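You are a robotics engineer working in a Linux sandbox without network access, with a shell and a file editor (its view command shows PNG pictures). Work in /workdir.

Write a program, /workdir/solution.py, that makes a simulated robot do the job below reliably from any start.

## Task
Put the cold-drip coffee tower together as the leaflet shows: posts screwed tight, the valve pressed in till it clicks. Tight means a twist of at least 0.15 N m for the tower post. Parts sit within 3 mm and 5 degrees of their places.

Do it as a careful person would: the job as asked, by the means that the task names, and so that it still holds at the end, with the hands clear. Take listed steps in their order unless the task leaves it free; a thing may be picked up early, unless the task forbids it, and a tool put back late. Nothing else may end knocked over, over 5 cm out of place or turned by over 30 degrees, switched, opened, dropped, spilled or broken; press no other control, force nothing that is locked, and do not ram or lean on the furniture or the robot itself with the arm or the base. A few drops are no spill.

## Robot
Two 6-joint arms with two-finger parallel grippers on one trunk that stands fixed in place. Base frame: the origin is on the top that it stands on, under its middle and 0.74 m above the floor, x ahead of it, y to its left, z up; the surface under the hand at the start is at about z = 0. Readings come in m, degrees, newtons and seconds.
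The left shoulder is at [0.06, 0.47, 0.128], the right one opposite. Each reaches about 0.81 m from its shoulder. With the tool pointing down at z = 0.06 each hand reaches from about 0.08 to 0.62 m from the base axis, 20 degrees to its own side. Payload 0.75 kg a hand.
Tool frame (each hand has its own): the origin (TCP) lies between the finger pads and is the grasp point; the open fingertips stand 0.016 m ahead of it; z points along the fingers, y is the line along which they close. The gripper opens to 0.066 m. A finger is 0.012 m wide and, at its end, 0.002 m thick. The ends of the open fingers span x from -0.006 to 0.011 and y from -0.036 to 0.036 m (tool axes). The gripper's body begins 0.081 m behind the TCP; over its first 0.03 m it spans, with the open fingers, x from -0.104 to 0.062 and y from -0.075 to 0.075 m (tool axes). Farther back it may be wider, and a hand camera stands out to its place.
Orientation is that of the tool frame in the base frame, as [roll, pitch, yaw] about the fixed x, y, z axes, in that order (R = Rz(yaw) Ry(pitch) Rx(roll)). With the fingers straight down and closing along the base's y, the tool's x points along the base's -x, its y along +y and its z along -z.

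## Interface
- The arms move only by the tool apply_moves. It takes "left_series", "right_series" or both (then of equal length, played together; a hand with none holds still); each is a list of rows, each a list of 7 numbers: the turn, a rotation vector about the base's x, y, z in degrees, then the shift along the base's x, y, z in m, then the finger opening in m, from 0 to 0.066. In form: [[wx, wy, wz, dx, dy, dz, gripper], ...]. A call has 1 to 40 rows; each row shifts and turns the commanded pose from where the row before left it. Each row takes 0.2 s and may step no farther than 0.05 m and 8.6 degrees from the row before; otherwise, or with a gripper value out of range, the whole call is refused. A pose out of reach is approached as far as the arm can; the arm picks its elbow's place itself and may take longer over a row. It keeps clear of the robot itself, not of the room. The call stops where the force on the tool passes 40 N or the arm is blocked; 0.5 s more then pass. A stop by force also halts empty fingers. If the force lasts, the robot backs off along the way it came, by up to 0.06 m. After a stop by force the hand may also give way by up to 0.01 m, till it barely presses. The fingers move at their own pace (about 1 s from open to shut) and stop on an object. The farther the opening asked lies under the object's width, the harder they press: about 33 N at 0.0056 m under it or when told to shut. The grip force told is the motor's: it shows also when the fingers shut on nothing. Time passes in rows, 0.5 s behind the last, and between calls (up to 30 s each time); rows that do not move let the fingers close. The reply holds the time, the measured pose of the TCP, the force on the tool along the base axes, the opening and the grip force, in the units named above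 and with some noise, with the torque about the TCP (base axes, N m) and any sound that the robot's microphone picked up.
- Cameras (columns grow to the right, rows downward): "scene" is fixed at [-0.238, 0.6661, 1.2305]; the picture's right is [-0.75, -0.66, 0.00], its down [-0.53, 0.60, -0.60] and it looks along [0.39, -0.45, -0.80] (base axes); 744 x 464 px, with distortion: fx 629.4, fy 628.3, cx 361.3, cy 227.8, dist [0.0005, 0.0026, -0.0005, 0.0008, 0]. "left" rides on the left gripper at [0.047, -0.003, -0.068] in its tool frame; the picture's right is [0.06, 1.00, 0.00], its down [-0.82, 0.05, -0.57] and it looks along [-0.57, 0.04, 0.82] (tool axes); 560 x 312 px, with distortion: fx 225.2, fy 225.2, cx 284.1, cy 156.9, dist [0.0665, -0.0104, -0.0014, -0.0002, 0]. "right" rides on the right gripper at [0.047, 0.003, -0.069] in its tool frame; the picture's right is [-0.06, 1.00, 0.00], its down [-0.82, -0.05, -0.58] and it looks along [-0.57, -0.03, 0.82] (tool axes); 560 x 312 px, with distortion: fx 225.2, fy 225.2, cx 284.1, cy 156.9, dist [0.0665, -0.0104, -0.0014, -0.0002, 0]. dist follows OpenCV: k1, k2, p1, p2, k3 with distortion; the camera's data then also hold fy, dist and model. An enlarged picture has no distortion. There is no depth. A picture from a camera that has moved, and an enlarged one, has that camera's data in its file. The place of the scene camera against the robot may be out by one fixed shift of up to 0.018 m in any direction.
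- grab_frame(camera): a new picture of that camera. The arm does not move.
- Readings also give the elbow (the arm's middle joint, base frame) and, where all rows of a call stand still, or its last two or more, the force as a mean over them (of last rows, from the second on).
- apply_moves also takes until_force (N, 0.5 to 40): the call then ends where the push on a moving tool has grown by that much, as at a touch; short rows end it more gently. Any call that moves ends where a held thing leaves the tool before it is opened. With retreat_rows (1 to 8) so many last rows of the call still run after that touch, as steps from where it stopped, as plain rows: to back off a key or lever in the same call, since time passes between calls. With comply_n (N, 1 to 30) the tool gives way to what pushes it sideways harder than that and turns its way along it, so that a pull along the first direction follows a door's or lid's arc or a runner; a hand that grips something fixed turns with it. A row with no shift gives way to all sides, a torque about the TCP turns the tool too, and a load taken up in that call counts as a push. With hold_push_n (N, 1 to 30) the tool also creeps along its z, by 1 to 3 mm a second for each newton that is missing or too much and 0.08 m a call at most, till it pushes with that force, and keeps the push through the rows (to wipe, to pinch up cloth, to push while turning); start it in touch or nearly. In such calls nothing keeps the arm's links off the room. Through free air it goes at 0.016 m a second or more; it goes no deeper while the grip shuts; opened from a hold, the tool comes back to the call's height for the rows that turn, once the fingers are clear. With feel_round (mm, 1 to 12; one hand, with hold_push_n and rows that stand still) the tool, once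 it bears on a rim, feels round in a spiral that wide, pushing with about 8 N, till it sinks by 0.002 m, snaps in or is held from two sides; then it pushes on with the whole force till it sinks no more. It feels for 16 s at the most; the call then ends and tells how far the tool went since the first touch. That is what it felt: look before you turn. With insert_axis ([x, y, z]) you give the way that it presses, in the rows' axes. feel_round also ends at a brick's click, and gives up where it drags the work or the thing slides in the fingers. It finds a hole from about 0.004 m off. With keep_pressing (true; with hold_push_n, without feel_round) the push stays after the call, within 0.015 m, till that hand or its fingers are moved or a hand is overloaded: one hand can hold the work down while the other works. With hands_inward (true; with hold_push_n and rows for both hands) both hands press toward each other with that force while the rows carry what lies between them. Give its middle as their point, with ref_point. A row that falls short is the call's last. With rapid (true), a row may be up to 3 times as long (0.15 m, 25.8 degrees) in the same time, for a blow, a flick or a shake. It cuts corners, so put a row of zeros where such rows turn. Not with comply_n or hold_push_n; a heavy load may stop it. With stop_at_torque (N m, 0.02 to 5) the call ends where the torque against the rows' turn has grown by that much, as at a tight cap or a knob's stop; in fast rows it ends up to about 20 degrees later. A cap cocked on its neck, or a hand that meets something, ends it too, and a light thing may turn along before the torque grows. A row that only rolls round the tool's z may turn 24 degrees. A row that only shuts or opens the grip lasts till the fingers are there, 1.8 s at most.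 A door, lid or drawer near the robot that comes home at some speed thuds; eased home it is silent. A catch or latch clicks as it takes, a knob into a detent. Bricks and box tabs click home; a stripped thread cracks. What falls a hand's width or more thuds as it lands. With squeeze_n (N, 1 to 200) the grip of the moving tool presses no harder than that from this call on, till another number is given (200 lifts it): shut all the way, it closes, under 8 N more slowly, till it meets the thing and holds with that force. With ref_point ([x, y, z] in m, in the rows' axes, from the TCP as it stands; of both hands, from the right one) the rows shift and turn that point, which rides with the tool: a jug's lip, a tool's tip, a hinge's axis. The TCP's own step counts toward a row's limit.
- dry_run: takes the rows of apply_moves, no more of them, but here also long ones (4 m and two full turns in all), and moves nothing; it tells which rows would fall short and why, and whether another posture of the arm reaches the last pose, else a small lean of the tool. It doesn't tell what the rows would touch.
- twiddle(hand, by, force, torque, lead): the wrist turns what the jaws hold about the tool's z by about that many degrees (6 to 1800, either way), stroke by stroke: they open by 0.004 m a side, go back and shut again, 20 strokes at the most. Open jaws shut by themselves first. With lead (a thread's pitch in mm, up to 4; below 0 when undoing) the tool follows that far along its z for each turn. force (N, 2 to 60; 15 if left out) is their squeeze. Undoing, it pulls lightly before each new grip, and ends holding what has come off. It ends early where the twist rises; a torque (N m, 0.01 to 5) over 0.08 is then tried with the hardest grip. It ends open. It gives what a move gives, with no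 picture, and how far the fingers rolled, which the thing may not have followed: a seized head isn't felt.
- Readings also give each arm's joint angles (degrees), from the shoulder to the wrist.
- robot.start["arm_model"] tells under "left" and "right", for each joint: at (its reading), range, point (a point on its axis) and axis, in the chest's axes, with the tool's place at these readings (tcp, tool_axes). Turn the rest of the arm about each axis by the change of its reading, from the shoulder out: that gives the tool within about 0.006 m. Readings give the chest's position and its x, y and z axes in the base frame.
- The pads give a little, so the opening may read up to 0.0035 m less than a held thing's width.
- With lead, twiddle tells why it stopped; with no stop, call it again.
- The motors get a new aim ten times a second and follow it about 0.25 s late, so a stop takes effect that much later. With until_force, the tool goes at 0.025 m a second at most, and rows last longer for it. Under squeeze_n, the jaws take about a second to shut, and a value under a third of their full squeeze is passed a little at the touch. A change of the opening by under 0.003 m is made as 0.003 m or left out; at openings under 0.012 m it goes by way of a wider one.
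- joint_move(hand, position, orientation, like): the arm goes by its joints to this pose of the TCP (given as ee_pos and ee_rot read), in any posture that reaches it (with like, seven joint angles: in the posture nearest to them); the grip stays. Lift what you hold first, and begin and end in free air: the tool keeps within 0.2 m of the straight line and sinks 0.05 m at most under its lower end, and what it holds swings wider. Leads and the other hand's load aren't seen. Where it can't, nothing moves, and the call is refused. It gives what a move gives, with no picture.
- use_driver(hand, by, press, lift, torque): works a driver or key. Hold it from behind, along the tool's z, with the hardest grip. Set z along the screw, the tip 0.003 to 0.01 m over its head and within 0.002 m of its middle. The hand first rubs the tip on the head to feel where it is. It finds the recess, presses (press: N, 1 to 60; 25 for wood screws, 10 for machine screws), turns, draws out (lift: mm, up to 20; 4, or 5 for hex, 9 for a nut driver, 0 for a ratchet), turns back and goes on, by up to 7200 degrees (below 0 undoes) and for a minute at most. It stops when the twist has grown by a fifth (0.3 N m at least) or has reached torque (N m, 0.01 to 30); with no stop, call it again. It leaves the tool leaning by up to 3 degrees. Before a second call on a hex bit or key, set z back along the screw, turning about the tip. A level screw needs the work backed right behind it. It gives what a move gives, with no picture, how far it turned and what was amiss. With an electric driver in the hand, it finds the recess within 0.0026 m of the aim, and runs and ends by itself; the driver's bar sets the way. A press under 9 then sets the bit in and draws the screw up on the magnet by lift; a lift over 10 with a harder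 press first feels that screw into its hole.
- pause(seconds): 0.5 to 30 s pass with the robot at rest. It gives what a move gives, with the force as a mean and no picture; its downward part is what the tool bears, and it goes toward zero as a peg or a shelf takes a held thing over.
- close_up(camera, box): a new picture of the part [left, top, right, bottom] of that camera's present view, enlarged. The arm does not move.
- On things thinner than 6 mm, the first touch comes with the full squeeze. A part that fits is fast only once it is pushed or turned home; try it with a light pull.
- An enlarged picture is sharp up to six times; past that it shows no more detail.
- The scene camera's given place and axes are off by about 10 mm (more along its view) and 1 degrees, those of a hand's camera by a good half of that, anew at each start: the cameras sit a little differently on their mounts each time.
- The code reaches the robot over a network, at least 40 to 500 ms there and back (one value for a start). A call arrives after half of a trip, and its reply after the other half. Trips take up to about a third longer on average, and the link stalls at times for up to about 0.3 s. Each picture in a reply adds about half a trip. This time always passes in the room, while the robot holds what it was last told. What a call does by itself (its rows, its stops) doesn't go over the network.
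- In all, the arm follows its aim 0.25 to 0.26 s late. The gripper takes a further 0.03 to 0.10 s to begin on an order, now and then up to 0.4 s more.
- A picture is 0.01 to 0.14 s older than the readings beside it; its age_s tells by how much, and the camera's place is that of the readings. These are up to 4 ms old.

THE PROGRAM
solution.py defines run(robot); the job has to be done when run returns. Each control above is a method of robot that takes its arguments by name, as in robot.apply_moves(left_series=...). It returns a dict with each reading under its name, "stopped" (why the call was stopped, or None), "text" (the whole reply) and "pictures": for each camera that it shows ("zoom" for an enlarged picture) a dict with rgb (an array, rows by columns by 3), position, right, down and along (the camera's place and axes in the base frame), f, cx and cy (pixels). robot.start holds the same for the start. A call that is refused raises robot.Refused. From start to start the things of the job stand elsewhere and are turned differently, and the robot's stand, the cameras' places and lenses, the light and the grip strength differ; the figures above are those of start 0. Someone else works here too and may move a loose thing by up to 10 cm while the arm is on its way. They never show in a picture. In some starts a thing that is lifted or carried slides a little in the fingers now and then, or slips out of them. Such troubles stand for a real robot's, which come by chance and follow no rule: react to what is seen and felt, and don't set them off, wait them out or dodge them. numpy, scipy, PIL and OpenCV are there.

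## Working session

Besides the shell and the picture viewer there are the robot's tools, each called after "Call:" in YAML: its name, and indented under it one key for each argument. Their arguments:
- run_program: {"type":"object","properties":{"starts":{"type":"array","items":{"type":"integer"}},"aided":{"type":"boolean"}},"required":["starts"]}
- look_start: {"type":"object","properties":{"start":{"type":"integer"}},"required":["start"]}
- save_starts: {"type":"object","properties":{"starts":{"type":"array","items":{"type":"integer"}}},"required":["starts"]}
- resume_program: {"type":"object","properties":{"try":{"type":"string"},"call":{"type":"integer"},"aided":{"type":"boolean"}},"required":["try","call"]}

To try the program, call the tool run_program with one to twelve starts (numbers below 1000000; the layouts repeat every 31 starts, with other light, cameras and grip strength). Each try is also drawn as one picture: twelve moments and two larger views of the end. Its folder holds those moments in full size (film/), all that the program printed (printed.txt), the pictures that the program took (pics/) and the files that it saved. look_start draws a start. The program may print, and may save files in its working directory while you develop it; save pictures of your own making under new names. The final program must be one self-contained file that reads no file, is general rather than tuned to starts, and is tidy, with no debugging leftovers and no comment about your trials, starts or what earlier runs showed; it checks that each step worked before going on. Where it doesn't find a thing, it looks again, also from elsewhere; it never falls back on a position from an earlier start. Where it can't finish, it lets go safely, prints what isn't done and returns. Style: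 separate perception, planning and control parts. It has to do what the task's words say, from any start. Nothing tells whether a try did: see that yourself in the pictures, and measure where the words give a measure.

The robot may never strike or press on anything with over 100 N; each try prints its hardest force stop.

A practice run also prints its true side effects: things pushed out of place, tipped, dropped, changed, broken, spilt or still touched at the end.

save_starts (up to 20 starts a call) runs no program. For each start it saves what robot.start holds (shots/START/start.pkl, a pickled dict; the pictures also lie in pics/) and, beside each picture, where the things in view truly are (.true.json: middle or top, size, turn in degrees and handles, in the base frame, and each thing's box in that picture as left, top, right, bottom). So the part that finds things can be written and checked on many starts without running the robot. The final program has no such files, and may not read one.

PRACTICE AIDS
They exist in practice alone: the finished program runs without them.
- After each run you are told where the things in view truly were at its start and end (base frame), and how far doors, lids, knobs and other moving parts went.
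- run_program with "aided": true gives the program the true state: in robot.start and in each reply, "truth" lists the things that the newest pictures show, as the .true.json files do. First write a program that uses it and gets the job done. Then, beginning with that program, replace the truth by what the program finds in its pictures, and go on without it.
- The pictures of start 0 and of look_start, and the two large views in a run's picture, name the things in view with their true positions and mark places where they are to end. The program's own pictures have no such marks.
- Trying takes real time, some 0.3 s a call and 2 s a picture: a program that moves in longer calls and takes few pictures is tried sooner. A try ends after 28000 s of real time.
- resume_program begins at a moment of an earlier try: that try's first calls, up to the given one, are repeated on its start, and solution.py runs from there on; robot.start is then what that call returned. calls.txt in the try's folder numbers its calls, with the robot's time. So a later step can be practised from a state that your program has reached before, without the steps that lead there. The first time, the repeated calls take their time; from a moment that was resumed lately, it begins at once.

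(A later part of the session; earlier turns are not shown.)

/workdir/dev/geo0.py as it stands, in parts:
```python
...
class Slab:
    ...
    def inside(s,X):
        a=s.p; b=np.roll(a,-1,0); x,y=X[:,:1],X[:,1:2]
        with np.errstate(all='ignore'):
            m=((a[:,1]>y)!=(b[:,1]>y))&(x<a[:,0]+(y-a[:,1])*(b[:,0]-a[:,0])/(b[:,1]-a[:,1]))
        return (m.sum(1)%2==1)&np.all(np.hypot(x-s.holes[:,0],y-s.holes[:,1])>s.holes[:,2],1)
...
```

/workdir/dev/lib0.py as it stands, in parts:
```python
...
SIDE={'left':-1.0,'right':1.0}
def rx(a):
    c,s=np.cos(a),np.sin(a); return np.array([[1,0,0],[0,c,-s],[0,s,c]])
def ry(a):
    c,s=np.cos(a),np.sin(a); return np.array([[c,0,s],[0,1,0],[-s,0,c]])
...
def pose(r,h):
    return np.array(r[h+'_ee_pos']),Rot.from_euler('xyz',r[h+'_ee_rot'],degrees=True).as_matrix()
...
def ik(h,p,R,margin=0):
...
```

View /workdir/tmp/a.png

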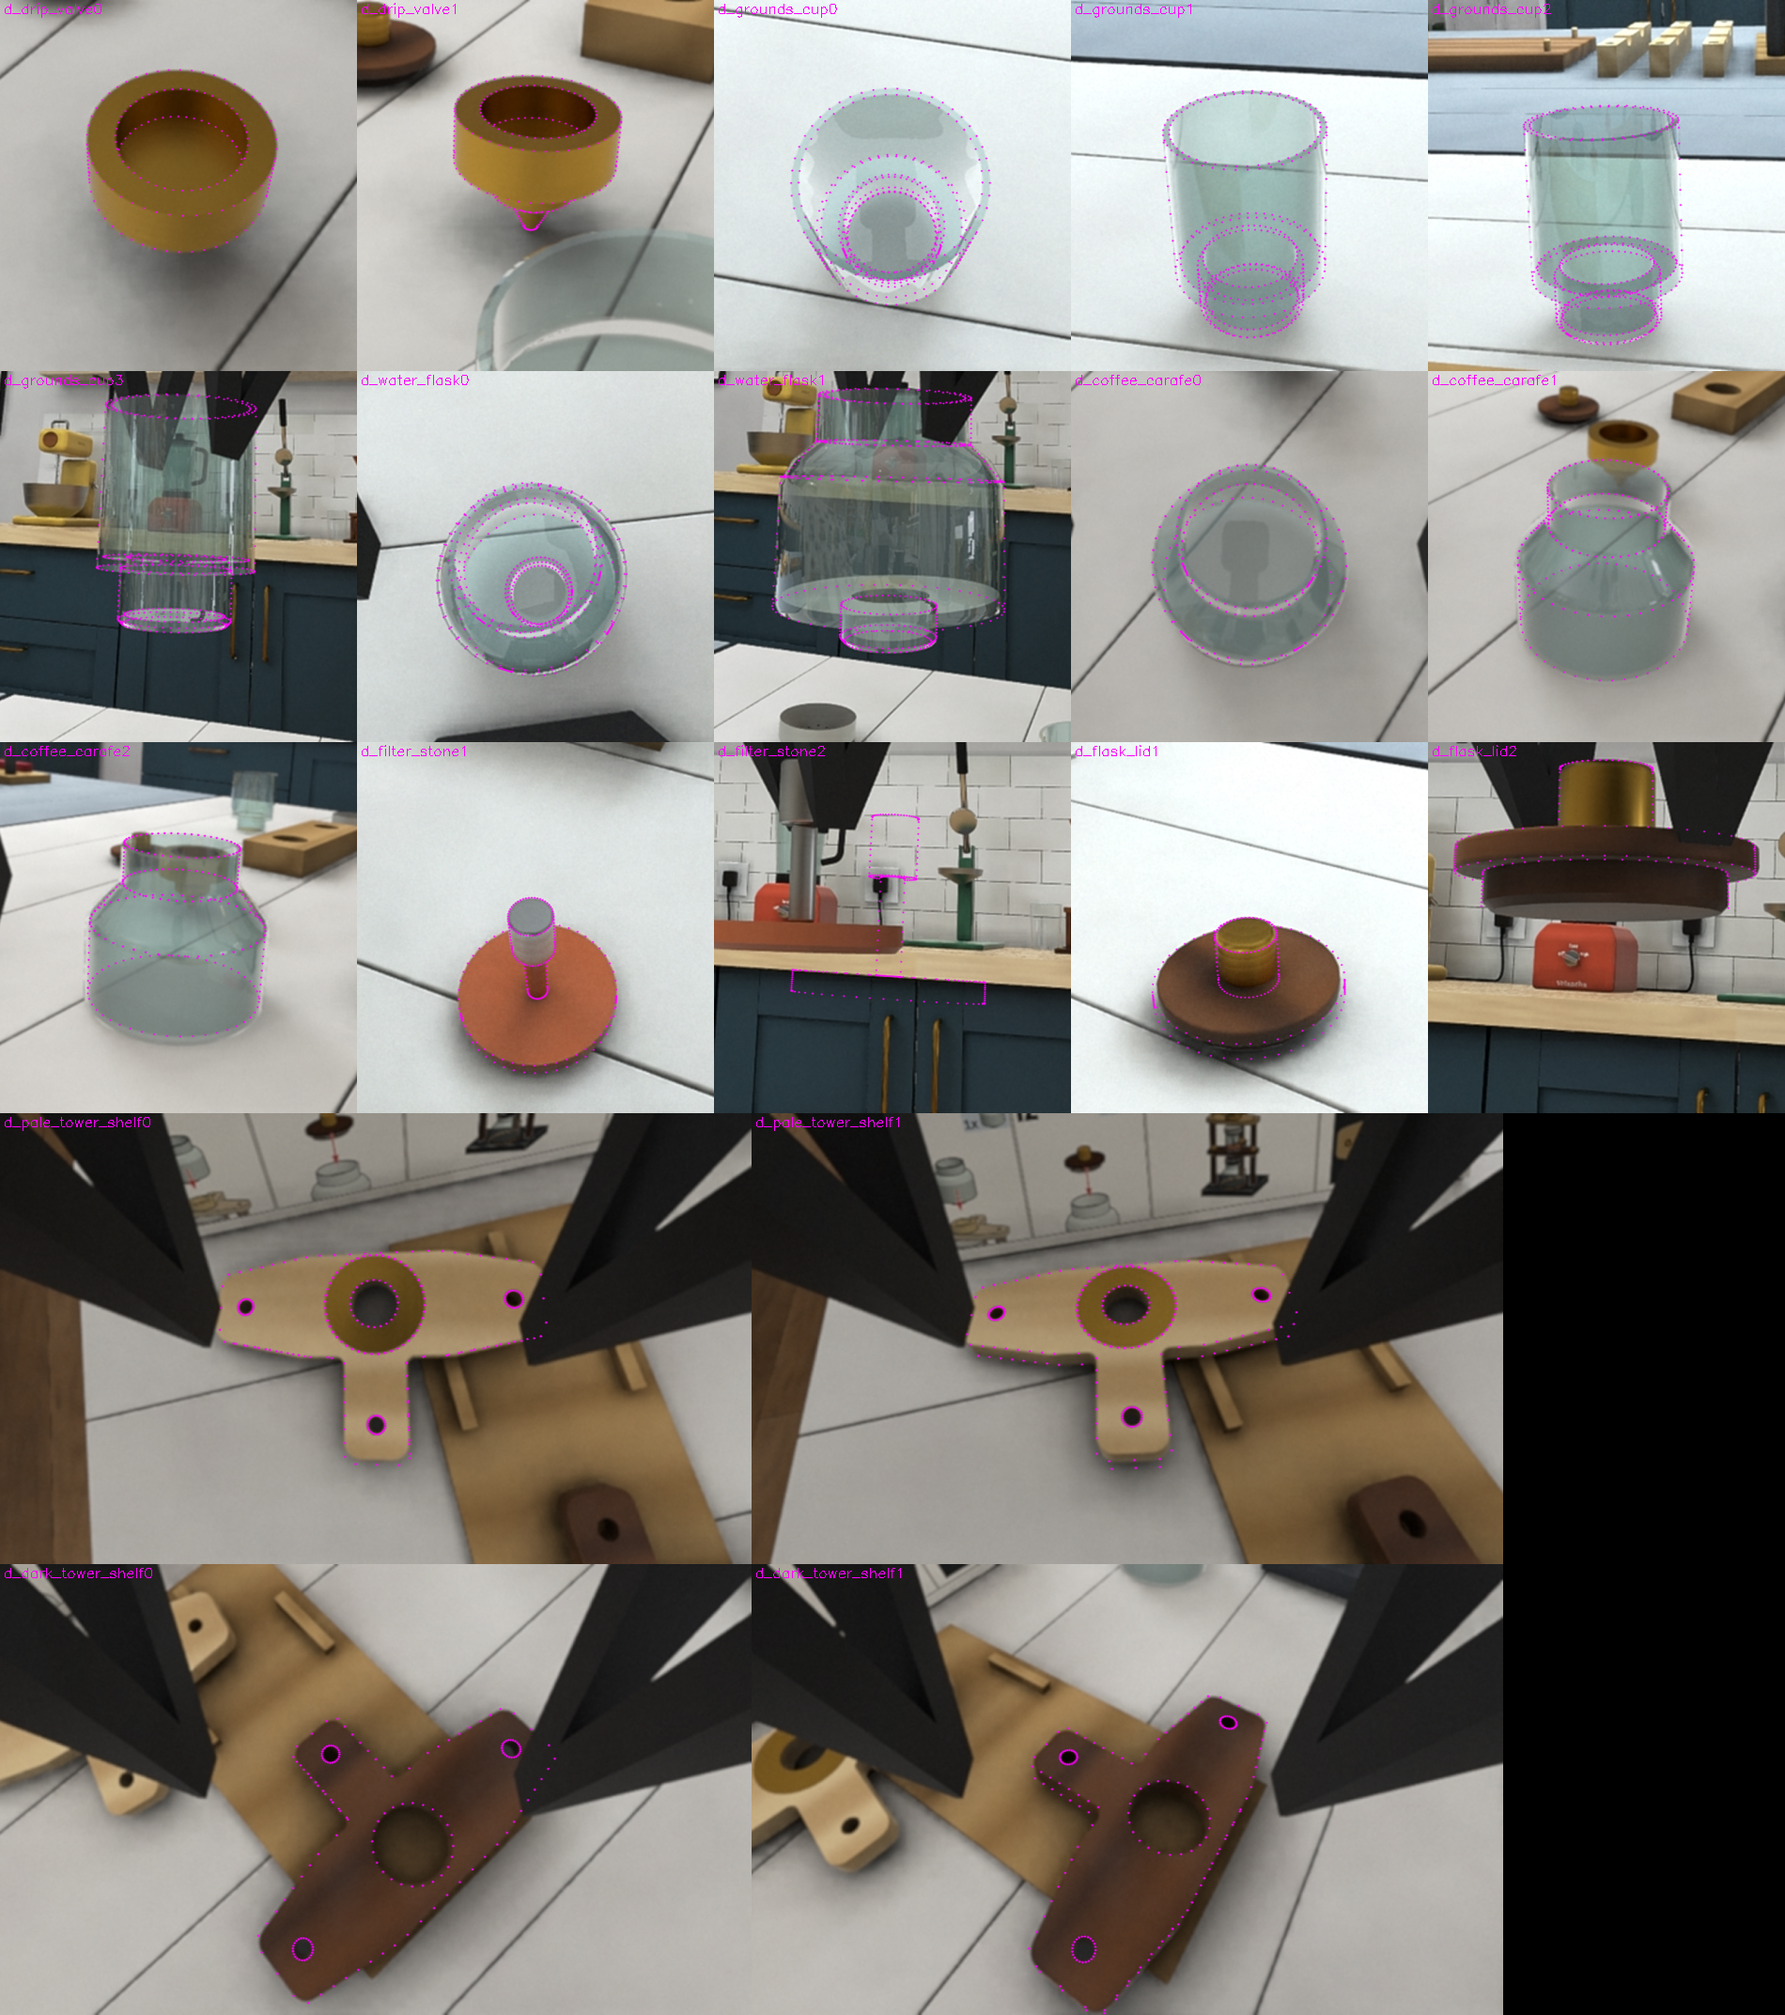

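```bash
cd /workdir && cat > tmp/fr3.py <<'E'
import sys; sys.path.insert(0,'/workdir/dev')
from lib0 import *
np.set_printoptions(precision=2,suppress=True,linewidth=160)
J=[0,1,3,4,5,6]
def feats(q):
    q=np.radians(q); re=0.3*np.sin(q[1])+0.05955*np.cos(q[1]); p=q[1]+q[3]-np.pi/2; rf=0.3*np.cos(p)
    z=ry(p)@rx(q[4])@ry(q[5])@[1,0,0]
    ax6=ry(p)@rx(q[4])@[0,1,0]; ax5=ry(p)@[1,0,0]; m=np.cross(z,[0,0,-1])
    return [[],[re,rf,0.2*z[0]],[rf,0.2*z[0]],[m@ax5],[m@ax6],[]]
for run in ('008_start0','008_start14','009_start14','006_start14','005_start0'):
    L=pickle.load(open(f'/workdir/runs/{run}/log.pkl','rb'))
    for h in SIDE:
        D=[];prev=None
        for tag,r,cmd in L:
            if 'clock' not in r: continue
            q=ik(h,*pose(r,h),-5); c=ik(h,*cmd[h],-5)
            if q is None or c is None or r['stopped'] or 'reach' in r['text']: prev=None; continue
            if prev is not None and tag!='jm': D.append((q,c,q-prev[0],c-prev[1],feats(q*[1,1,1,1,SIDE[h],1,1])))
            prev=(q,c)
        if len(D)<20: continue
        for k,j in enumerate(J):
            E=[d for d in D if abs(d[2][j])>0.35 and d[2][j]*d[3][j]>0 and abs(d[2][j])<25]
            if len(E)<10: continue
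            A=np.array([[1,*d[4][k],np.sign(d[2][j])]+([np.sign(d[2][j])*(d[4][k][0]+0.5*d[4][k][1])] if k==1 else []) for d in E]); y=np.array([d[1][j]-d[0][j] for d in E])
            w=np.ones(len(y))
            for it in range(8):
                x=np.linalg.solve((A*w[:,None]).T@A+1e-3*np.eye(A.shape[1]),(A*w[:,None]).T@y); e=y-A@x; w=1/(1+(e/0.15)**2)
            print(run,h,'j',k,len(E),x,'mad',round(1.48*np.median(abs(e)),3),'max',round(abs(e).max(),2))
E
python3 tmp/fr3.py
```

```text
008_start0 left j 0 26 [0.18 0.08] mad 0.191 max 0.45
008_start0 left j 1 24 [-0.71 -3.63 -1.25  0.86  0.72  1.06] mad 0.156 max 0.67
008_start0 left j 2 34 [-0.15  0.68 -0.8   0.19] mad 0.212 max 1.75
008_start0 left j 3 37 [-0.07 -0.38  0.08] mad 0.161 max 0.47
008_start0 left j 4 38 [-0.24 -0.69  0.1 ] mad 0.238 max 0.75
008_start0 left j 5 38 [0.2  0.01] mad 0.226 max 0.5
008_start0 right j 0 29 [0.01 0.11] mad 0.089 max 0.38
008_start0 right j 1 28 [-0.68 -4.97 -0.24  0.45  0.72  0.62] mad 0.167 max 0.66
008_start0 right j 2 39 [-0.13 -0.08  2.66  0.26] mad 0.255 max 1.45
008_start0 right j 3 35 [-0.01 -0.04  0.06] mad 0.19 max 0.39
008_start0 right j 4 37 [-0.24 -0.67  0.07] mad 0.237 max 0.8
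008_start0 right j 5 36 [ 0.12 -0.02] mad 0.155 max 0.73
008_start14 left j 0 25 [0.06 0.13] mad 0.161 max 0.29
008_start14 left j 1 28 [-0.54 -6.04 -0.91  3.61  0.7   1.18] mad 0.225 max 1.16
008_start14 left j 2 40 [-0.29  0.55  0.41  0.25] mad 0.354 max 2.11
008_start14 left j 3 33 [-0.04 -0.28  0.03] mad 0.148 max 0.56
008_start14 left j 4 43 [-0.15 -0.63  0.06] mad 0.281 max 1.02
008_start14 left j 5 38 [ 0.23 -0.04] mad 0.184 max 0.59
008_start14 right j 0 28 [0.08 0.12] mad 0.134 max 0.35
008_start14 right j 1 27 [-0.66 -3.53 -0.73 -1.43  0.5   1.73] mad 0.216 max 0.57
008_start14 right j 2 36 [-0.26  0.11  1.24  0.29] mad 0.281 max 0.89
008_start14 right j 3 35 [0.01 0.32 0.12] mad 0.138 max 0.38
008_start14 right j 4 36 [-0.08 -0.85  0.1 ] mad 0.203 max 0.72
008_start14 right j 5 32 [0.07 0.09] mad 0.198 max 0.51
009_start14 right j 0 37 [0.21 0.15] mad 0.127 max 0.83
009_start14 right j 1 85 [ 0.05 -3.   -2.91  0.68  0.47  1.59] mad 0.203 max 1.43
009_start14 right j 2 112 [ 0.6  -3.82  0.43  0.48] mad 0.267 max 0.98
009_start14 right j 3 49 [-0.11  1.58  0.04] mad 0.144 max 0.38
009_start14 right j 4 119 [ 0.22 -0.69  0.26] mad 0.271 max 0.94
009_start14 right j 5 70 [0.28 0.  ] mad 0.231 max 1.63
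006_start14 left j 0 19 [-0.33  0.32] mad 0.567 max 4.74
006_start14 left j 1 21 [-0.17 -5.64  0.24 -4.28  1.16 -1.08] mad 0.703 max 3.76
006_start14 left j 2 16 [ 0.01 -0.65  3.15  0.56] mad 0.633 max 5.79
006_start14 left j 3 12 [-0.16  3.59  0.3 ] mad 0.95 max 4.55
006_start14 left j 4 15 [ 2.21 -7.    0.98] mad 0.949 max 3.41
006_start14 right j 0 24 [-1.02  0.26] mad 0.876 max 4.31
006_start14 right j 1 16 [-0.12 -1.81 -0.24  1.05 -0.25  4.15] mad 1.062 max 6.68
006_start14 right j 2 15 [-0.92 -0.77  2.01 -0.31] mad 1.419 max 4.44
006_start14 right j 3 19 [-0.12 -0.57  1.06] mad 0.746 max 3.04
006_start14 right j 4 21 [ 0.51 -2.07 -0.07] mad 2.641 max 8.3
005_start0 left j 1 17 [ 1.41  5.84  0.27  2.98  0.24 -2.42] mad 1.175 max 6.14
005_start0 left j 2 20 [-1.01  4.68  1.74  0.39] mad 0.746 max 12.69
005_start0 left j 3 11 [ -1.65 -13.24  -0.65] mad 0.438 max 7.94
005_start0 left j 4 19 [-1.45 -1.16  0.32] mad 0.385 max 8.36
005_start0 left j 5 12 [ 2.33 -0.45] mad 1.51 max 8.37
005_start0 right j 1 12 [ 2.79  5.2   0.42 -5.81  1.2  -2.82] mad 0.361 max 3.25
005_start0 right j 2 18 [-0.48 -1.06  0.1   0.7 ] mad 0.666 max 3.71
005_start0 right j 4 19 [ 0.07 -0.78  0.29] mad 0.484 max 2.41
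```

```bash
cd /workdir && cat tmp/leaf.py | head -30; cat > src/00_head.py <<'E'
"""Builds the cold-drip coffee tower with two arms.

The file has five parts:
  MODELS      the shapes of the parts and of the robot, and the arm's kinematics
  PERCEPTION  finds and follows the parts in pictures, and calibrates arms and cameras on them
  PLANNING    chooses hands, grasps, viewpoints and paths
  CONTROL     drives the soft arms to where they are wanted
  TASK        the leaflet's steps, each one checked and tried again where it failed

Lengths are in metres and angles in radians; shapes are written down in millimetres.
A pose is a 4 x 4 matrix. A nudge is a small shift and turn of a pose about its own origin.
"""
import itertools
from dataclasses import dataclass, field

import cv2
import numpy as np
from scipy import linalg, ndimage
from scipy.spatial import ConvexHull
from scipy.spatial.transform import Rotation

MM = 0.001
DEG = np.pi / 180
X, Y, Z = range(3)
UP = np.array([0.0, 0.0, 1.0])
HANDS = ("left", "right")


class Trouble(Exception):
    """Something did not go as planned; the step may be tried again."""


# ======================================================================================
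# MODELS
# ======================================================================================

def shift(x=0.0, y=0.0, z=0.0):
    """The pose (or stack of poses) of a pure shift."""
    pose = np.zeros(np.broadcast(x, y, z).shape + (4, 4)) + np.eye(4)
    pose[..., 0, 3], pose[..., 1, 3], pose[..., 2, 3] = x, y, z
    return pose


def turn(axis, angle):
    """The pose (or stack of poses) of a pure turn about X, Y or Z."""
    i, j = (axis + 1) % 3, (axis + 2) % 3
    pose = np.zeros(np.shape(angle) + (4, 4)) + np.eye(4)
    pose[..., i, i] = pose[..., j, j] = np.cos(angle)
    pose[..., j, i] = np.sin(angle)
    pose[..., i, j] = -np.sin(angle)
    return pose


def frame(rotation, position):
    pose = np.eye(4)
    pose[:3, :3], pose[:3, 3] = rotation, position
    return pose


def inverse(pose):
    result = np.zeros_like(pose)
    result[..., :3, :3] = np.swapaxes(pose[..., :3, :3], -1, -2)
    result[..., :3, 3:] = -result[..., :3, :3] @ pose[..., :3, 3:]
    result[..., 3, 3] = 1
    return result


def carry(pose, points):
    """Points, given in a pose's axes, in the axes that the pose is given in."""
    return points @ np.swapaxes(pose[..., :3, :3], -1, -2) + pose[..., None, :3, 3]


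def nudged(pose, nudge):
    spin = cv2.Rodrigues(np.array(nudge[3:], float))[0]
    return frame(spin @ pose[:3, :3], pose[:3, 3] + nudge[:3])


def nudge_between(start, end, axis_only=False):
    """The nudge from one pose to another; with axis_only, a spin about their z is left out."""
    if axis_only:
        normal = cross_matrix(start[:3, Z]) @ end[:3, Z]
        spin = unit(normal) * np.arctan2(length(normal), start[:3, Z] @ end[:3, Z])
    else:
        spin = cv2.Rodrigues(end[:3, :3] @ start[:3, :3].T)[0].ravel()
    return np.concatenate([end[:3, 3] - start[:3, 3], spin])


def cross_matrix(v):
    return np.array([[0, -v[2], v[1]], [v[2], 0, -v[0]], [-v[1], v[0], 0]])


def length(vectors):
    return np.sqrt(np.sum(np.square(vectors), axis=-1))


def unit(vectors):
    return vectors / np.maximum(length(vectors), 1e-12)[..., None]


def tilt_of(pose):
    """The angle between a pose's z and straight up."""
    return np.arccos(np.clip(pose[..., Z, Z], -1, 1))


def midpoints(count):
    return (np.arange(count) + 0.5) / count


E
cat > src/10_solids.py <<'E'
MATERIALS = TABLE, WALNUT, BRASS, MAPLE, OAK, CLAY, SLATE, BLACK, STEEL, GLASS, PLAIN = range(11)


@dataclass
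class Edges:
    """Points on the edges of a shape, as seen from some place."""
    points: np.ndarray
    tangents: np.ndarray
    normals: np.ndarray     # point out of the material
    outline: np.ndarray     # true where the shape ends in the picture, false on its creases

    def __len__(self):
        return len(self.points)

    def only(self, keep):
        return Edges(self.points[keep], self.tangents[keep], self.normals[keep], self.outline[keep])

    @staticmethod
    def joined(pieces):
        pieces = [Edges(*np.zeros((3, 0, 3)), np.zeros(0, bool))] + pieces
        return Edges(*(np.concatenate(column) for column in zip(*(vars(p).values() for p in pieces))))


class Lathe:
    """A turned solid. Its profile runs (radius, height) from the bottom round the outside.

    A third number in a profile point changes the material from there on.
    """

    def __init__(self, material, profile, at=(0, 0), painted=False):
        self.profile = np.array([point[:2] for point in profile], float) * MM
        self.materials = []
        for point in profile[:-1]:
            material = point[2] if len(point) > 2 else material
            self.materials.append(material)
        self.at = np.array([*at, 0.0]) * MM
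        self.painted = painted
        self.clear = material == GLASS
        self.steps = np.diff(self.profile, axis=0)
        self.faces = unit(self.steps[:, ::-1] * [1, -1])
        low, high = self.profile[:, 1].min(), self.profile[:, 1].max()
        self.centre = self.at + UP * (low + high) / 2
        self.radius = length(self.profile - [0, (low + high) / 2]).max()

    def edges(self, eye, spacing):
        eye = eye - self.at
        pieces = [self._rim(i, eye, spacing) for i in range(len(self.profile)) if self.profile[i, 0] > 0]
        pieces += [flank for i in range(len(self.steps)) for flank in self._flanks(i, eye, spacing)]
        edges = Edges.joined(pieces)
        edges.points += self.at
        return edges

    def _rim(self, i, eye, spacing):
        radius, height = self.profile[i]
        before, after = max(i - 1, 0), min(i, len(self.steps) - 1)
        angles = 2 * np.pi * midpoints(max(12, int(2 * np.pi * radius / spacing)))
        out = np.stack([np.cos(angles), np.sin(angles), 0 * angles], axis=1)
        points = radius * out + height * UP
        sides = [self.faces[k, 0] * out + self.faces[k, 1] * UP for k in (before, after)]
        facing = [np.sum(side * (eye - points), axis=1) > 0 for side in sides]
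        outline = facing[0] != facing[1]
        sharp = self.faces[before] @ self.faces[after] < 0.55
        marked = self.painted or self.materials[before] != self.materials[after]
        keep = outline | ((sharp or marked) & (facing[0] | self.clear))
        return Edges(points, np.cross(UP, out), unit(sides[0] + sides[1]), outline).only(keep)

    def _flanks(self, i, eye, spacing):
        (radius, height), (outward, upward) = self.profile[i], self.faces[i]
        if outward < 0.2 and not (self.clear and outward < -0.2):
            return
        cosine = (radius - upward / outward * (eye[Z] - height)) / max(length(eye[:2]), 1e-9)
        count = round(length(self.steps[i]) / spacing)
        if abs(cosine) >= 1 or count == 0:
            return
        along = self.profile[i] + midpoints(count)[:, None] * self.steps[i]
        for side in (1, -1):
            angle = np.arctan2(eye[Y], eye[X]) + side * np.arccos(cosine)
            plane = np.array([[np.cos(angle), np.sin(angle), 0], UP])
            yield Edges(along @ plane, np.tile(unit(self.steps[i]) @ plane, (count, 1)),
                        np.tile(self.faces[i] @ plane, (count, 1)), np.full(count, outward > 0))

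    def hit(self, origins, rays):
        """How far along each ray the surface is met first, and the material there."""
        o, d = (origins - self.at).T[:, :, None], rays.T[:, :, None]
        (r0, z0), (dr, dz) = self.profile[:-1].T, self.steps.T
        flat = np.abs(dz) < 1e-9
        with np.errstate(all="ignore"):
            slope = np.where(flat, 0, dr / dz)
            radius, growth = r0 + slope * (o[Z] - z0), slope * d[Z]
            a = d[X] ** 2 + d[Y] ** 2 - growth ** 2
            b = o[X] * d[X] + o[Y] * d[Y] - radius * growth
            root = np.sqrt(b * b - a * (o[X] ** 2 + o[Y] ** 2 - radius ** 2))
            reach = np.where(flat, (z0 - o[Z]) / d[Z], np.stack([(-b - root) / a, (-b + root) / a]))
            share = np.where(flat, (np.hypot(o[X] + reach * d[X], o[Y] + reach * d[Y]) - r0) / dr,
                             (o[Z] + reach * d[Z] - z0) / dz)
            reach = np.where((reach > 0) & (share >= 0) & (share <= 1), reach, np.inf).min(axis=0)
        return reach.min(axis=1), np.take(self.materials, reach.argmin(axis=1))

    def distance(self, points):
        """The distance of each point from the surface, below zero inside."""
        points = points - self.at
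        r = np.hypot(points[:, :1], points[:, 1:2]) - self.profile[:-1, 0]
        z = points[:, 2:] - self.profile[:-1, 1]
        dr, dz = self.steps.T
        share = np.clip((r * dr + z * dz) / (dr * dr + dz * dz), 0, 1)
        gap = np.hypot(r - share * dr, z - share * dz).min(axis=1)
        crossings = ((z < 0) != (z < dz)) & ((r * dz - z * dr) * dz < 0)
        return np.where(crossings.sum(axis=1) % 2, -gap, gap)

    def skin(self, spacing):
        """Points spread over the surface."""
        rings = []
        for start, step in zip(self.profile, self.steps):
            for radius, height in np.linspace(start, start + step, int(length(step) / spacing) + 1, False):
                angles = 2 * np.pi * midpoints(int(2 * np.pi * radius / spacing) + 3)
                rings.append(np.stack([radius * np.cos(angles), radius * np.sin(angles), height + 0 * angles], 1))
        return np.vstack(rings) + self.at


class Hull:
    """A convex solid round the given corners. Edges count only up to `rounded` from a corner."""

    def __init__(self, material, corners, rounded=0.0, painted=False):
        self.corners = np.array(corners, float) * MM
        self.material, self.rounded, self.painted, self.clear = material, rounded * MM, painted, False
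        hull = ConvexHull(self.corners)
        self.planes = np.unique(hull.equations.round(7), axis=0)
        self.creases = []
        for a, neighbours in enumerate(hull.neighbors):
            for k, b in enumerate(neighbours):
                sides = hull.equations[[a, b], :3]
                if a < b and sides[0] @ sides[1] < 0.999:
                    self.creases.append((*self.corners[np.delete(hull.simplices[a], k)], sides))
        self.centre = (self.corners.min(axis=0) + self.corners.max(axis=0)) / 2
        self.radius = length(self.corners - self.centre).max()

    def edges(self, eye, spacing):
        pieces = []
        for start, end, sides in self.creases:
            facing = sides @ (eye - start) > 0
            span = length(end - start) - 2 * self.rounded
            count = round(span / spacing)
            if count > 0 and (facing.sum() == 1 or (facing.all() and sides[0] @ sides[1] < 0.55)):
                tangent = unit(end - start)
                points = start + (self.rounded + span * midpoints(count))[:, None] * tangent
                pieces.append(Edges(points, np.tile(tangent, (count, 1)), np.tile(unit(sides.sum(axis=0)), (count, 1)),
                                    np.full(count, not facing.all())))
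        return Edges.joined(pieces)

    def hit(self, origins, rays):
        height = origins @ self.planes[:, :3].T + self.planes[:, 3]
        rate = rays @ self.planes[:, :3].T
        rate[rate == 0] = 1e-15
        reach = -height / rate
        enter = np.where(rate < 0, reach, 0).max(axis=1).clip(0)
        leave = np.where(rate > 0, reach, np.inf).min(axis=1)
        return np.where(enter < leave, enter, np.inf), np.full(len(rays), self.material)

    def distance(self, points):
        return (points @ self.planes[:, :3].T + self.planes[:, 3]).max(axis=1)

    def skin(self, spacing):
        return np.vstack([np.linspace(start, end, int(length(end - start) / spacing) + 2)
                          for start, end, _ in self.creases])


def prism(material, outline, heights, **options):
    return Hull(material, [(x, y, z) for x, y in outline for z in heights], **options)


def box(material, xs, ys, zs, **options):
    return prism(material, list(itertools.product(xs, ys)), zs, **options)


def spot(material, radius, height, at=(0, 0)):
    """A round patch painted on a level face: an inlay, or the mouth of a hole."""
    return Lathe(material, [(radius, height), (0, height)], at, painted=True)


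class Shape:
    """A rigid thing made of solids. Its origin is on its underside; round shapes turn about z."""

    def __init__(self, name, solids):
        self.name, self.solids = name, solids
        self.bulk = [solid for solid in solids if not solid.painted]
        self.round = len(solids) == 1 and isinstance(solids[0], Lathe)
        self.clear = solids[0].clear
        self.skin = np.vstack([solid.skin(max(7 * MM, solid.radius / 10)) for solid in self.bulk])
        self.centre = (self.skin.min(axis=0) + self.skin.max(axis=0)) / 2 * ([0, 0, 1] if self.round else 1)
        self.radius = length(self.skin - self.centre).max()
        self.height = self.skin[:, Z].max()

    def edges(self, eye, spacing):
        """The edges that the shape itself does not hide from the eye."""
        pieces = []
        for solid in self.solids:
            edges = solid.edges(eye, spacing)
            for other in self.bulk:
                if other is not solid and not solid.painted:
                    edges = edges.only(other.distance(edges.points) > 0.1 * MM)
            pieces.append(edges)
        edges = Edges.joined(pieces)
        lifted = edges.points + 0.3 * MM * edges.normals
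        return edges if self.clear else edges.only(self.hit(lifted, eye - lifted)[0] > 1)

    def hit(self, origins, rays):
        origins = np.broadcast_to(origins, rays.shape)
        reach, materials = np.full(len(rays), np.inf), np.full(len(rays), -1)
        directions = unit(rays)
        for solid in self.solids:
            offset = solid.centre - origins
            ahead = np.maximum(np.sum(offset * directions, axis=1), 0)
            near = np.flatnonzero(np.sum(offset * offset, axis=1) - ahead ** 2 <= solid.radius ** 2)
            if len(near):
                found, material = solid.hit(origins[near], rays[near])
                first = found < reach[near]
                reach[near[first]], materials[near[first]] = found[first], material[first]
        return reach, materials

    def distance(self, points):
        return np.min([solid.distance(points) for solid in self.bulk], axis=0)


E
cat > src/20_arm_model.py <<'E'
SHOULDERS = {"left": np.array([0.06, 0.47, 0.128]), "right": np.array([0.06, -0.47, 0.128])}
UPPER_ARM, ELBOW_OFFSET, FOREARM, WRIST_TO_TCP = 0.3, 0.05955, 0.3, 0.1997
JOINT_AXES = [Z, Y, Y, X, Y, X]
WAIST, SHOULDER, ELBOW, FOREARM_ROLL, WRIST_PITCH, WRIST_ROLL = range(6)
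JOINT_RANGE = np.array([[-175, 175], [-104, 70], [11.3, 178], [-175, 175], [0, 126], [-175, 175]]) * DEG
FULLY_OPEN = 0.066
FINGERTIP = 0.016


def link_poses(hand, q):
    """The poses of the six links, each with its origin on its joint, and of the tool."""
    q = np.moveaxis(q, -1, 0)
    links = [shift(*SHOULDERS[hand]) @ turn(Z, q[WAIST])]
    links.append(links[-1] @ turn(Y, q[SHOULDER]))
    links.append(links[-1] @ shift(ELBOW_OFFSET, 0, UPPER_ARM) @ turn(Y, q[ELBOW] - np.pi / 2))
    links.append(links[-1] @ shift(FOREARM) @ turn(X, q[FOREARM_ROLL]))
    links.append(links[-1] @ turn(Y, q[WRIST_PITCH]))
    links.append(links[-1] @ turn(X, q[WRIST_ROLL]))
    return links + [links[-1] @ shift(WRIST_TO_TCP) @ turn(Y, np.pi / 2)]


def tool_pose(hand, q):
    return link_poses(hand, q)[-1]


def joints_for(hand, tool):
    """The elbow-up joint angles for a tool pose (or a stack of them); NaN where it is too far."""
    wrist = tool[..., :3, 3] - WRIST_TO_TCP * tool[..., :3, Z] - SHOULDERS[hand]
    waist = np.arctan2(wrist[..., Y], wrist[..., X])
    span, upper = length(wrist), np.hypot(UPPER_ARM, ELBOW_OFFSET)
    with np.errstate(invalid="ignore"):
        lean = np.arccos(wrist[..., Z] / span) - np.arccos((upper ** 2 + span ** 2 - FOREARM ** 2) / (2 * upper * span))
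        bend = np.pi - np.arccos((upper ** 2 + FOREARM ** 2 - span ** 2) / (2 * upper * FOREARM))
    shoulder = lean - np.arctan2(ELBOW_OFFSET, UPPER_ARM)
    rest = turn(Y, np.pi / 2 - lean - bend) @ turn(Z, -waist) @ tool @ turn(Y, -np.pi / 2)
    return np.stack([waist, shoulder, lean + bend - shoulder, np.arctan2(rest[..., 1, 0], -rest[..., 2, 0]),
                     np.arccos(np.clip(rest[..., 0, 0], -1, 1)), np.arctan2(rest[..., 0, 1], rest[..., 0, 2])], -1)


def joint_twists(links, point):
    """How a point on the tool shifts and turns with each joint: a 6 x 6 matrix."""
    axes = np.array([link[:3, axis] for link, axis in zip(links, JOINT_AXES)])
    levers = point - np.array([link[:3, 3] for link in links[:6]])
    return np.vstack([np.cross(axes, levers).T, axes.T])


def gravity_levers(links):
    """For each joint, the lever with which a weight at the gripper turns it forward."""
    return -joint_twists(links, links[-1][:3, 3] - 0.1 * links[-1][:3, Z])[Z]


E
cat > src/70_control.py <<'E'
# ======================================================================================
# CONTROL
# ======================================================================================

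class Interrupted(Trouble):
    """The robot ended a move early."""


class Lag:
    """How far each joint stays behind its command: droop under weight, plus friction either way.

    A small Kalman filter per joint corrects both terms from every move in free air.
    """
    DROOP = np.array([0, -3.4, 0, -2.5, -7.0, 0]) * DEG
    FRICTION = np.array([0.13, 0.4, 0.33, 0.06, 0.1, 0.03]) * DEG
    LOADED_FRICTION = np.array([0, 1.2, 0, 0, 0, 0]) * DEG
    NOISE = 0.14 * DEG

    def __init__(self, hand):
        self.hand = hand
        self.correction = np.zeros((6, 2))
        self.spread = np.array([np.diag([0.4 * DEG, 0.3 * friction + 0.02 * DEG]) ** 2 for friction in self.FRICTION])

    def at(self, q, sides):
        levers = gravity_levers(link_poses(self.hand, q))
        friction = self.FRICTION + self.LOADED_FRICTION * np.abs(levers) + self.correction[:, 1]
        return self.DROOP * levers + self.correction[:, 0] + sides * np.maximum(friction, 0)

    def learn(self, q, sides, aim, travel):
        self.spread[:, 0, 0] += (0.07 * DEG) ** 2 + (0.1 * DEG) ** 2 * min(travel / (10 * DEG), 9)
        self.spread[:, 1, 1] += (0.03 * self.FRICTION) ** 2
        weights = np.stack([np.ones(6), sides], axis=1)
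        pull = np.einsum("jab,jb->ja", self.spread, weights)
        gain = pull / (np.sum(pull * weights, axis=1) + self.NOISE ** 2)[:, None]
        self.correction += gain * np.clip(aim - q - self.at(q, sides), -DEG, DEG)[:, None]
        self.spread -= gain[:, :, None] * pull[:, None, :]


class Arm:
    """Moves one arm along paths of joint readings, and works its gripper."""
    REVERSAL = 0.04 * DEG

    def __init__(self, link, hand):
        self.link, self.hand = link, hand
        self.lag = Lag(hand)
        self.sides = np.zeros(6)
        self.grip = FULLY_OPEN
        self.aim = self.q

    @property
    def q(self):
        return self.link.joints(self.hand)

    @property
    def opening(self):
        return self.link.reading[self.hand + "_gripper_width"]

    def take_over(self):
        """Gives the arm one absolute command, so that its commanded pose is known from here on."""
        aim = self.q + self.lag.at(self.q, 0)
        tool = tool_pose(self.hand, aim)
        angles = Rotation.from_matrix(tool[:3, :3]).as_euler("xyz", degrees=True)
        self.link.call("joint_move", hand=self.hand, position=tool[:3, 3].tolist(), orientation=angles.tolist())
        self.aim, self.sides = aim, np.zeros(6)

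    def follow(self, path, speed=0.18, free=True, rest=1):
        """Moves through the waypoints. A move that may touch something is not `free`."""
        q, aims = self.q, []
        path = np.vstack([q, path])
        for target in self._timed(path, speed):
            self.sides = np.clip(self.sides + (target - q) / self.REVERSAL, -1, 1)
            aims.append(target + self.lag.at(target, self.sides))
            q = target
        self.command(aims + aims[-1:] * rest)
        if free:
            self.lag.learn(self.q, self.sides, self.aim, np.abs(path[-1] - path[0])[:5].max())

    def set_grip(self, opening):
        self.grip = float(np.clip(opening, 0, FULLY_OPEN))
        self.command([self.aim] * 2)

    def command(self, aims):
        """Sends one row for each aim."""
        aims = np.clip(aims, JOINT_RANGE[:, 0] + 1.5 * DEG, JOINT_RANGE[:, 1] - 0.5 * DEG)
        tools = tool_pose(self.hand, np.vstack([self.aim, aims]))
        rows = []
        for before, after in zip(tools, tools[1:]):
            step = nudge_between(before, after) * (not np.array_equal(before, after))
            count = int(max(length(step[:3]) / 0.049, length(step[3:]) / (8.5 * DEG))) + 1
            rows += [[*(step[3:] / DEG / count).tolist(), *(step[:3] / count).tolist(), self.grip]] * count
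        self.aim = aims[-1]
        for first in range(0, len(rows), 40):
            reply = self.link.call("apply_moves", **{self.hand + "_series": rows[first:first + 40]})
            if reply["stopped"] or "out of reach" in reply["text"]:
                self.aim, self.sides = self.q, np.zeros(6)
                raise Interrupted(reply["stopped"] or "a pose was out of reach")

    def _timed(self, path, speed):
        """The path cut into rows of 0.2 s, starting and ending gently."""
        fine = np.vstack([path[:1]] + [np.linspace(a, b, int(np.abs(b - a).max() / (4 * DEG)) + 2)[1:]
                                       for a, b in zip(path, path[1:])])
        tools = tool_pose(self.hand, fine)
        steps = np.array([nudge_between(a, b) for a, b in zip(tools, tools[1:])])
        travel = np.max([length(steps[:, :3]), 0.3 * length(steps[:, 3:]),
                         0.25 * np.abs(np.diff(fine, axis=0)).max(axis=1)], axis=0)
        reached = np.concatenate([[0], np.cumsum(travel + 1e-9)])
        count = int(reached[-1] / (0.2 * speed)) + 1
        count += min(count - 1, 3)
        pace = np.minimum(np.minimum(np.arange(count), np.arange(count)[::-1]) + 1, 4)
        marks = reached[-1] * np.cumsum(pace) / pace.sum()
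        return np.stack([np.interp(marks, reached, joint) for joint in fine.T], axis=1)


class Link:
    """The connection to the robot; it keeps the newest readings."""

    def __init__(self, robot):
        self.robot, self.reading = robot, robot.start

    def call(self, control, **arguments):
        try:
            reply = getattr(self.robot, control)(**arguments)
        except self.robot.Refused as refusal:
            raise Trouble(f"{control} was refused: {refusal}") from refusal
        if "clock" in reply:
            self.reading = reply
        return reply

    def tool(self, hand):
        rotation = Rotation.from_euler("xyz", self.reading[hand + "_ee_rot"], degrees=True)
        return frame(rotation.as_matrix(), self.reading[hand + "_ee_pos"])

    def joints(self, hand):
        """The joint angles, worked out from the tool's pose, which is read more finely."""
        mirror = np.array([-1, 1, 1, -1, 1, -1]) if hand == "left" else 1
        coarse = np.delete(self.reading[hand + "_joint angles"], 2) * DEG * mirror
        fine = joints_for(hand, self.tool(hand))
        return fine if np.all(np.abs(fine - coarse) < DEG) else coarse


E
cat > tmp/fr4.py <<'E'
import sys,pickle
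for f in ('00_head','10_solids','20_arm_model','70_control'): exec(open(f'/workdir/src/{f}.py').read())
np.set_printoptions(precision=2,suppress=True,linewidth=160)
D=[]
for run in ('008_start0','008_start14','009_start14'):
    L=pickle.load(open(f'/workdir/runs/{run}/log.pkl','rb'))
    for h in HANDS:
        prev=None
        for tag,r,cmd in L:
            if 'clock' not in r: continue
            l=Link.__new__(Link); l.reading=r; q=l.joints(h); c=joints_for(h,frame(cmd[h][1],cmd[h][0]))
            assert np.abs(tool_pose(h,q)-l.tool(h)).max()<2e-3
            if prev is not None and tag!='jm': D.append((q,c,q-prev[0],c-prev[1],gravity_levers(link_poses(h,q))))
            prev=(q,c)
for j in range(6):
    E=[d for d in D if abs(d[2][j])>0.35*DEG and d[2][j]*d[3][j]>0 and abs(d[2][j])<25*DEG]
    A=np.array([[1,d[4][j],np.sign(d[2][j]),np.sign(d[2][j])*abs(d[4][j])] for d in E]); y=np.array([d[1][j]-d[0][j] for d in E])/DEG
    w=np.ones(len(y))
    for it in range(8):
        x=np.linalg.solve((A*w[:,None]).T@A+1e-3*np.eye(4),(A*w[:,None]).T@y); e=y-A@x; w=1/(1+(e/0.15)**2)
    print(j,len(E),x,'mad',round(1.48*np.median(abs(e)),3),'lever',A[:,1].min().round(2),A[:,1].max().round(2))
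import glob
for n in range(20):
    s=pickle.load(open(f'/workdir/shots/{n}/start.pkl','rb')); c=s['pictures']['scene']; T={t['name']:t for t in s['truth']} if 'truth' in s else {}
    print(n,np.array(c['position']),round(c['f']),np.array(s['left_ee_pos']),np.array(s['right_ee_pos']))
E
python3 tmp/fr4.py
```

```text
import cv2, json, glob, numpy as np
s=json.load(open('runs/003_start4/pics/000_scene.json'))
# leaflet corners in scene px
src=np.float32([[-12,188],[232,101],[298,259],[89,380]])
W,H=2000,1400
dst=np.float32([[0,0],[W,0],[W,H],[0,H]])
Hm=cv2.getPerspectiveTransform(dst,src)
out=np.zeros((H,W,3),np.uint8)
for f in sorted(glob.glob('runs/003_start4/pics/*zoom.png')):
    z=json.load(open(f[:-3]+'json')); im=cv2.imread(f)
    k=z['f']/s['f']
    A=np.array([[k,0,z['cx']-k*s['cx']],[0,k,z['cy']-k*s['cy']],[0,0,1]])
    M=A@Hm
    w=cv2.warpPerspective(im,M,(W,H),flags=cv2.WARP_INVERSE_MAP|cv2.INTER_CUBIC)
    m=cv2.warpPerspective(np.ones(im.shape[:2],np.uint8),M,(W,H),flags=cv2.WARP_INVERSE_MAP|cv2.INTER_NEAREST)
    m=cv2.erode(m,np.ones((7,7),np.uint8))>0
    out[m]=w[m]
cv2.imwrite('tmp/leaflet.png',out)
0 145 [0.04 0.   0.17 0.  ] mad 0.197 lever -0.0 -0.0
1 193 [ 0.14 -3.2   0.28  1.56] mad 0.236 lever 0.16 0.57
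2 262 [-1.6   4.4   1.72 -4.41] mad 0.333 lever 0.22 0.36
3 189 [0.   3.54 0.04 1.63] mad 0.188 lever -0.04 0.04
4 273 [ 0.04 -9.59  0.16 -2.62] mad 0.331 lever -0.02 0.06
5 214 [ 0.09  0.    0.03 -0.  ] mad 0.299 lever -0.0 0.0
0 [-0.24  0.67  1.23] 629 [0.29 0.03 0.23] [ 0.31 -0.28  0.28]
1 [0.11 0.6  0.98] 506 [0.33 0.12 0.27] [ 0.33 -0.14  0.23]
2 [-0.05  0.83  1.19] 612 [0.35 0.05 0.23] [ 0.31 -0.18  0.27]
3 [-0.14  0.63  0.76] 625 [0.34 0.11 0.27] [ 0.31 -0.17  0.27]
4 [-0.19  0.74  0.69] 604 [0.34 0.1  0.26] [ 0.34 -0.24  0.23]
5 [-0.2   0.94  1.07] 621 [0.4  0.47 0.3 ] [ 0.38 -0.41  0.3 ]
6 [0.1  0.93 0.66] 481 [0.28 0.07 0.28] [ 0.32 -0.16  0.23]
7 [-0.21  0.72  1.28] 629 [0.34 0.1  0.23] [ 0.35 -0.23  0.23]
8 [0.04 0.49 1.  ] 378 [0.35 0.05 0.23] [ 0.31 -0.29  0.3 ]
9 [-0.33  0.85  0.99] 629 [ 0.29 -0.    0.23] [ 0.27 -0.32  0.35]
10 [-0.07 -0.48  0.9 ] 496 [0.4  0.47 0.28] [ 0.35 -0.32  0.28]
11 [-0.23  0.89  0.68] 629 [0.35 0.05 0.23] [ 0.34 -0.24  0.23]
12 [-0.25  0.76  1.16] 624 [0.35 0.04 0.23] [ 0.27 -0.22  0.31]
13 [-0.2   0.73  1.11] 629 [0.34 0.1  0.23] [ 0.32 -0.15  0.23]
14 [-0.13  0.67  0.79] 559 [0.4  0.47 0.29] [ 0.39 -0.43  0.29]
15 [-0.39  0.5   1.19] 629 [0.29 0.03 0.26] [ 0.36 -0.32  0.28]
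16 [-0.11  0.45  0.98] 465 [0.4  0.47 0.28] [ 0.36 -0.4   0.29]
17 [-0.14  0.47  0.91] 455 [0.34 0.11 0.26] [ 0.29 -0.2   0.3 ]
18 [-0.23  0.52  0.93] 598 [0.29 0.02 0.23] [ 0.37 -0.34  0.25]
19 [-0.09  0.33  0.96] 386 [0.29 0.01 0.23] [ 0.31 -0.28  0.34]
```

```bash
cd /workdir && python3 - <<'E'
import re
s=open('src/70_control.py').read()
s=s.replace("[0, -3.4, 0, -2.5, -7.0, 0]","[0, -2.9, -0.9, 0, -9.0, 0]").replace("[0.13, 0.4, 0.33, 0.06, 0.1, 0.03]","[0.15, 0.3, 0.36, 0.06, 0.1, 0.03]").replace("[0, 1.2, 0, 0, 0, 0]","[0, 1.45, 0, 0, 0, 0]")
open('src/70_control.py','w').write(s)
E
cat > dev/s1.py <<'E'
import pickle
EYE = shift(0.047, 0, -0.068) @ turn(Y, -21 * DEG)
def viewpoint(target,a,e,d,roll):
    return shift(*target)@turn(Z,a)@turn(Y,np.pi/2+e)@turn(Z,roll)@shift(z=-d)@inverse(EYE)
def run(robot):
    link=Link(robot); arms={h:Arm(link,h) for h in HANDS}; log=[]; T={t['name']:t for t in robot.start['truth']}
    def shot(cam,box,tag):
        r=link.call('close_up',camera=cam,box=[int(b) for b in box]); log.append(dict(tag=tag,camera=cam,pic=r['pictures']['zoom'],reading={k:v for k,v in link.reading.items() if k!='pictures'},truth=r.get('truth'),box=box))
    inw={'left':-1,'right':1}
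    def go(h,*path):
        a=arms[h]; a.follow(list(path),0.25); print(h,np.round((a.q-path[-1])/DEG,2),np.round(nudge_between(tool_pose(h,path[-1]),tool_pose(h,a.q))[:3]*1000,1),link.reading['clock'])
    fold=np.array([0,-52,150,0,45,0])*DEG
    c=robot.start['pictures']['scene']; eye=np.array(c['position']); park={}
    P=np.array(list(itertools.product(np.linspace(.1,.55,8),np.linspace(-.5,.4,12),[0,.1])))
    for h in HANDS:
        a=arms[h]; a.take_over(); best=None
        for w in range(0,121,15):
          for f in (fold,np.array([0,-20,135,0,35,0])*DEG):
            q=f.copy(); q[0]=-inw[h]*w*DEG; L=link_poses(h,q); J=np.array([L[k][:3,3] for k in (1,2,3,6)]); S=np.vstack([np.linspace(u,v,6) for u,v in zip(J,J[1:])])
            d=unit(P-eye); o=S-eye; m=(np.sum(o*o,1)[None]-(d@o.T)**2<0.055**2).any(1); cost=np.sum(m*(1+3*(abs(P[:,1])<.15)))+w*0.02
            if best is None or cost<best[0]: best=(cost,q)
        park[h]=best[1]; q=np.array([0,-35,110,0,70,0])*DEG; q[0]=a.q[0]; go(h,q,park[h])
    C=np.array(list(itertools.product([-.03,.72],[-.58,.55],[0,.15])))-eye; z=C@c['along']; u=np.stack([C@c['right']/z,C@c['down']/z],1)*c['f']+[c['cx'],c['cy']]
    lo=np.clip(u.min(0),0,[744,464]); hi=np.clip(u.max(0),0,[744,464]); k=c['f']/length(eye-[.3,-.1,0])/950
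    n=np.ceil((hi-lo)/(np.array([744,464])*k)-0.25).astype(int); print('tiles',n,lo,hi)
    s=((hi-lo)/n/[744,464]).max()*np.array([744,464])+4; s=np.minimum(s,[744,464])
    for x in np.linspace(min(lo[0],744-s[0]),max(hi[0]-s[0],0),n[0]):
        for y in np.linspace(min(lo[1],464-s[1]),max(hi[1]-s[1],0),n[1]): shot('scene',[x,y,x+s[0],y+s[1]],'tile')
    B=np.array(T['coffee tower base']['centre'])*[1,1,0]+[0,0,.06]
    for h in HANDS:
        for w in (5,45,80):
            a=inw[h]*w*DEG; t=SHOULDERS[h]*[1,1,0]+0.34*np.array([np.cos(a),np.sin(a),0])
            go(h,joints_for(h,viewpoint(t,a,66*DEG,0.42,0))); shot(h,[0,0,560,312],'over')
        v=B-SHOULDERS[h]; az=np.arctan2(v[1],v[0])
        for da,e,d,roll in ((0,45,.40,0),(inw[h]*25,52,.33,50),(-inw[h]*18,52,.32,-55),(0,66,.27,0)):
            for k in range(12):
                V=viewpoint(B,az+da*DEG*(1-k/12),(e-2.5*k)*DEG,d+0.012*k,roll*DEG); q=joints_for(h,V)
                if np.all(q>JOINT_RANGE[:,0]+15*DEG) and np.all(q<JOINT_RANGE[:,1]-5*DEG) and V[2,3]>0.19 and V[0,3]<0.4: go(h,q); shot(h,[0,0,560,312],'base'); break
            else: print('no view',da,e)
        q=np.array([0,-35,110,0,70,0])*DEG; q[0]=arms[h].q[0]; go(h,q,park[h])
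    pickle.dump(dict(log=log,start=robot.start),open('log.pkl','wb'))
E
cat src/00_head.py src/10_solids.py src/20_arm_model.py src/70_control.py dev/s1.py > solution.py
```

```text
(no output)
```

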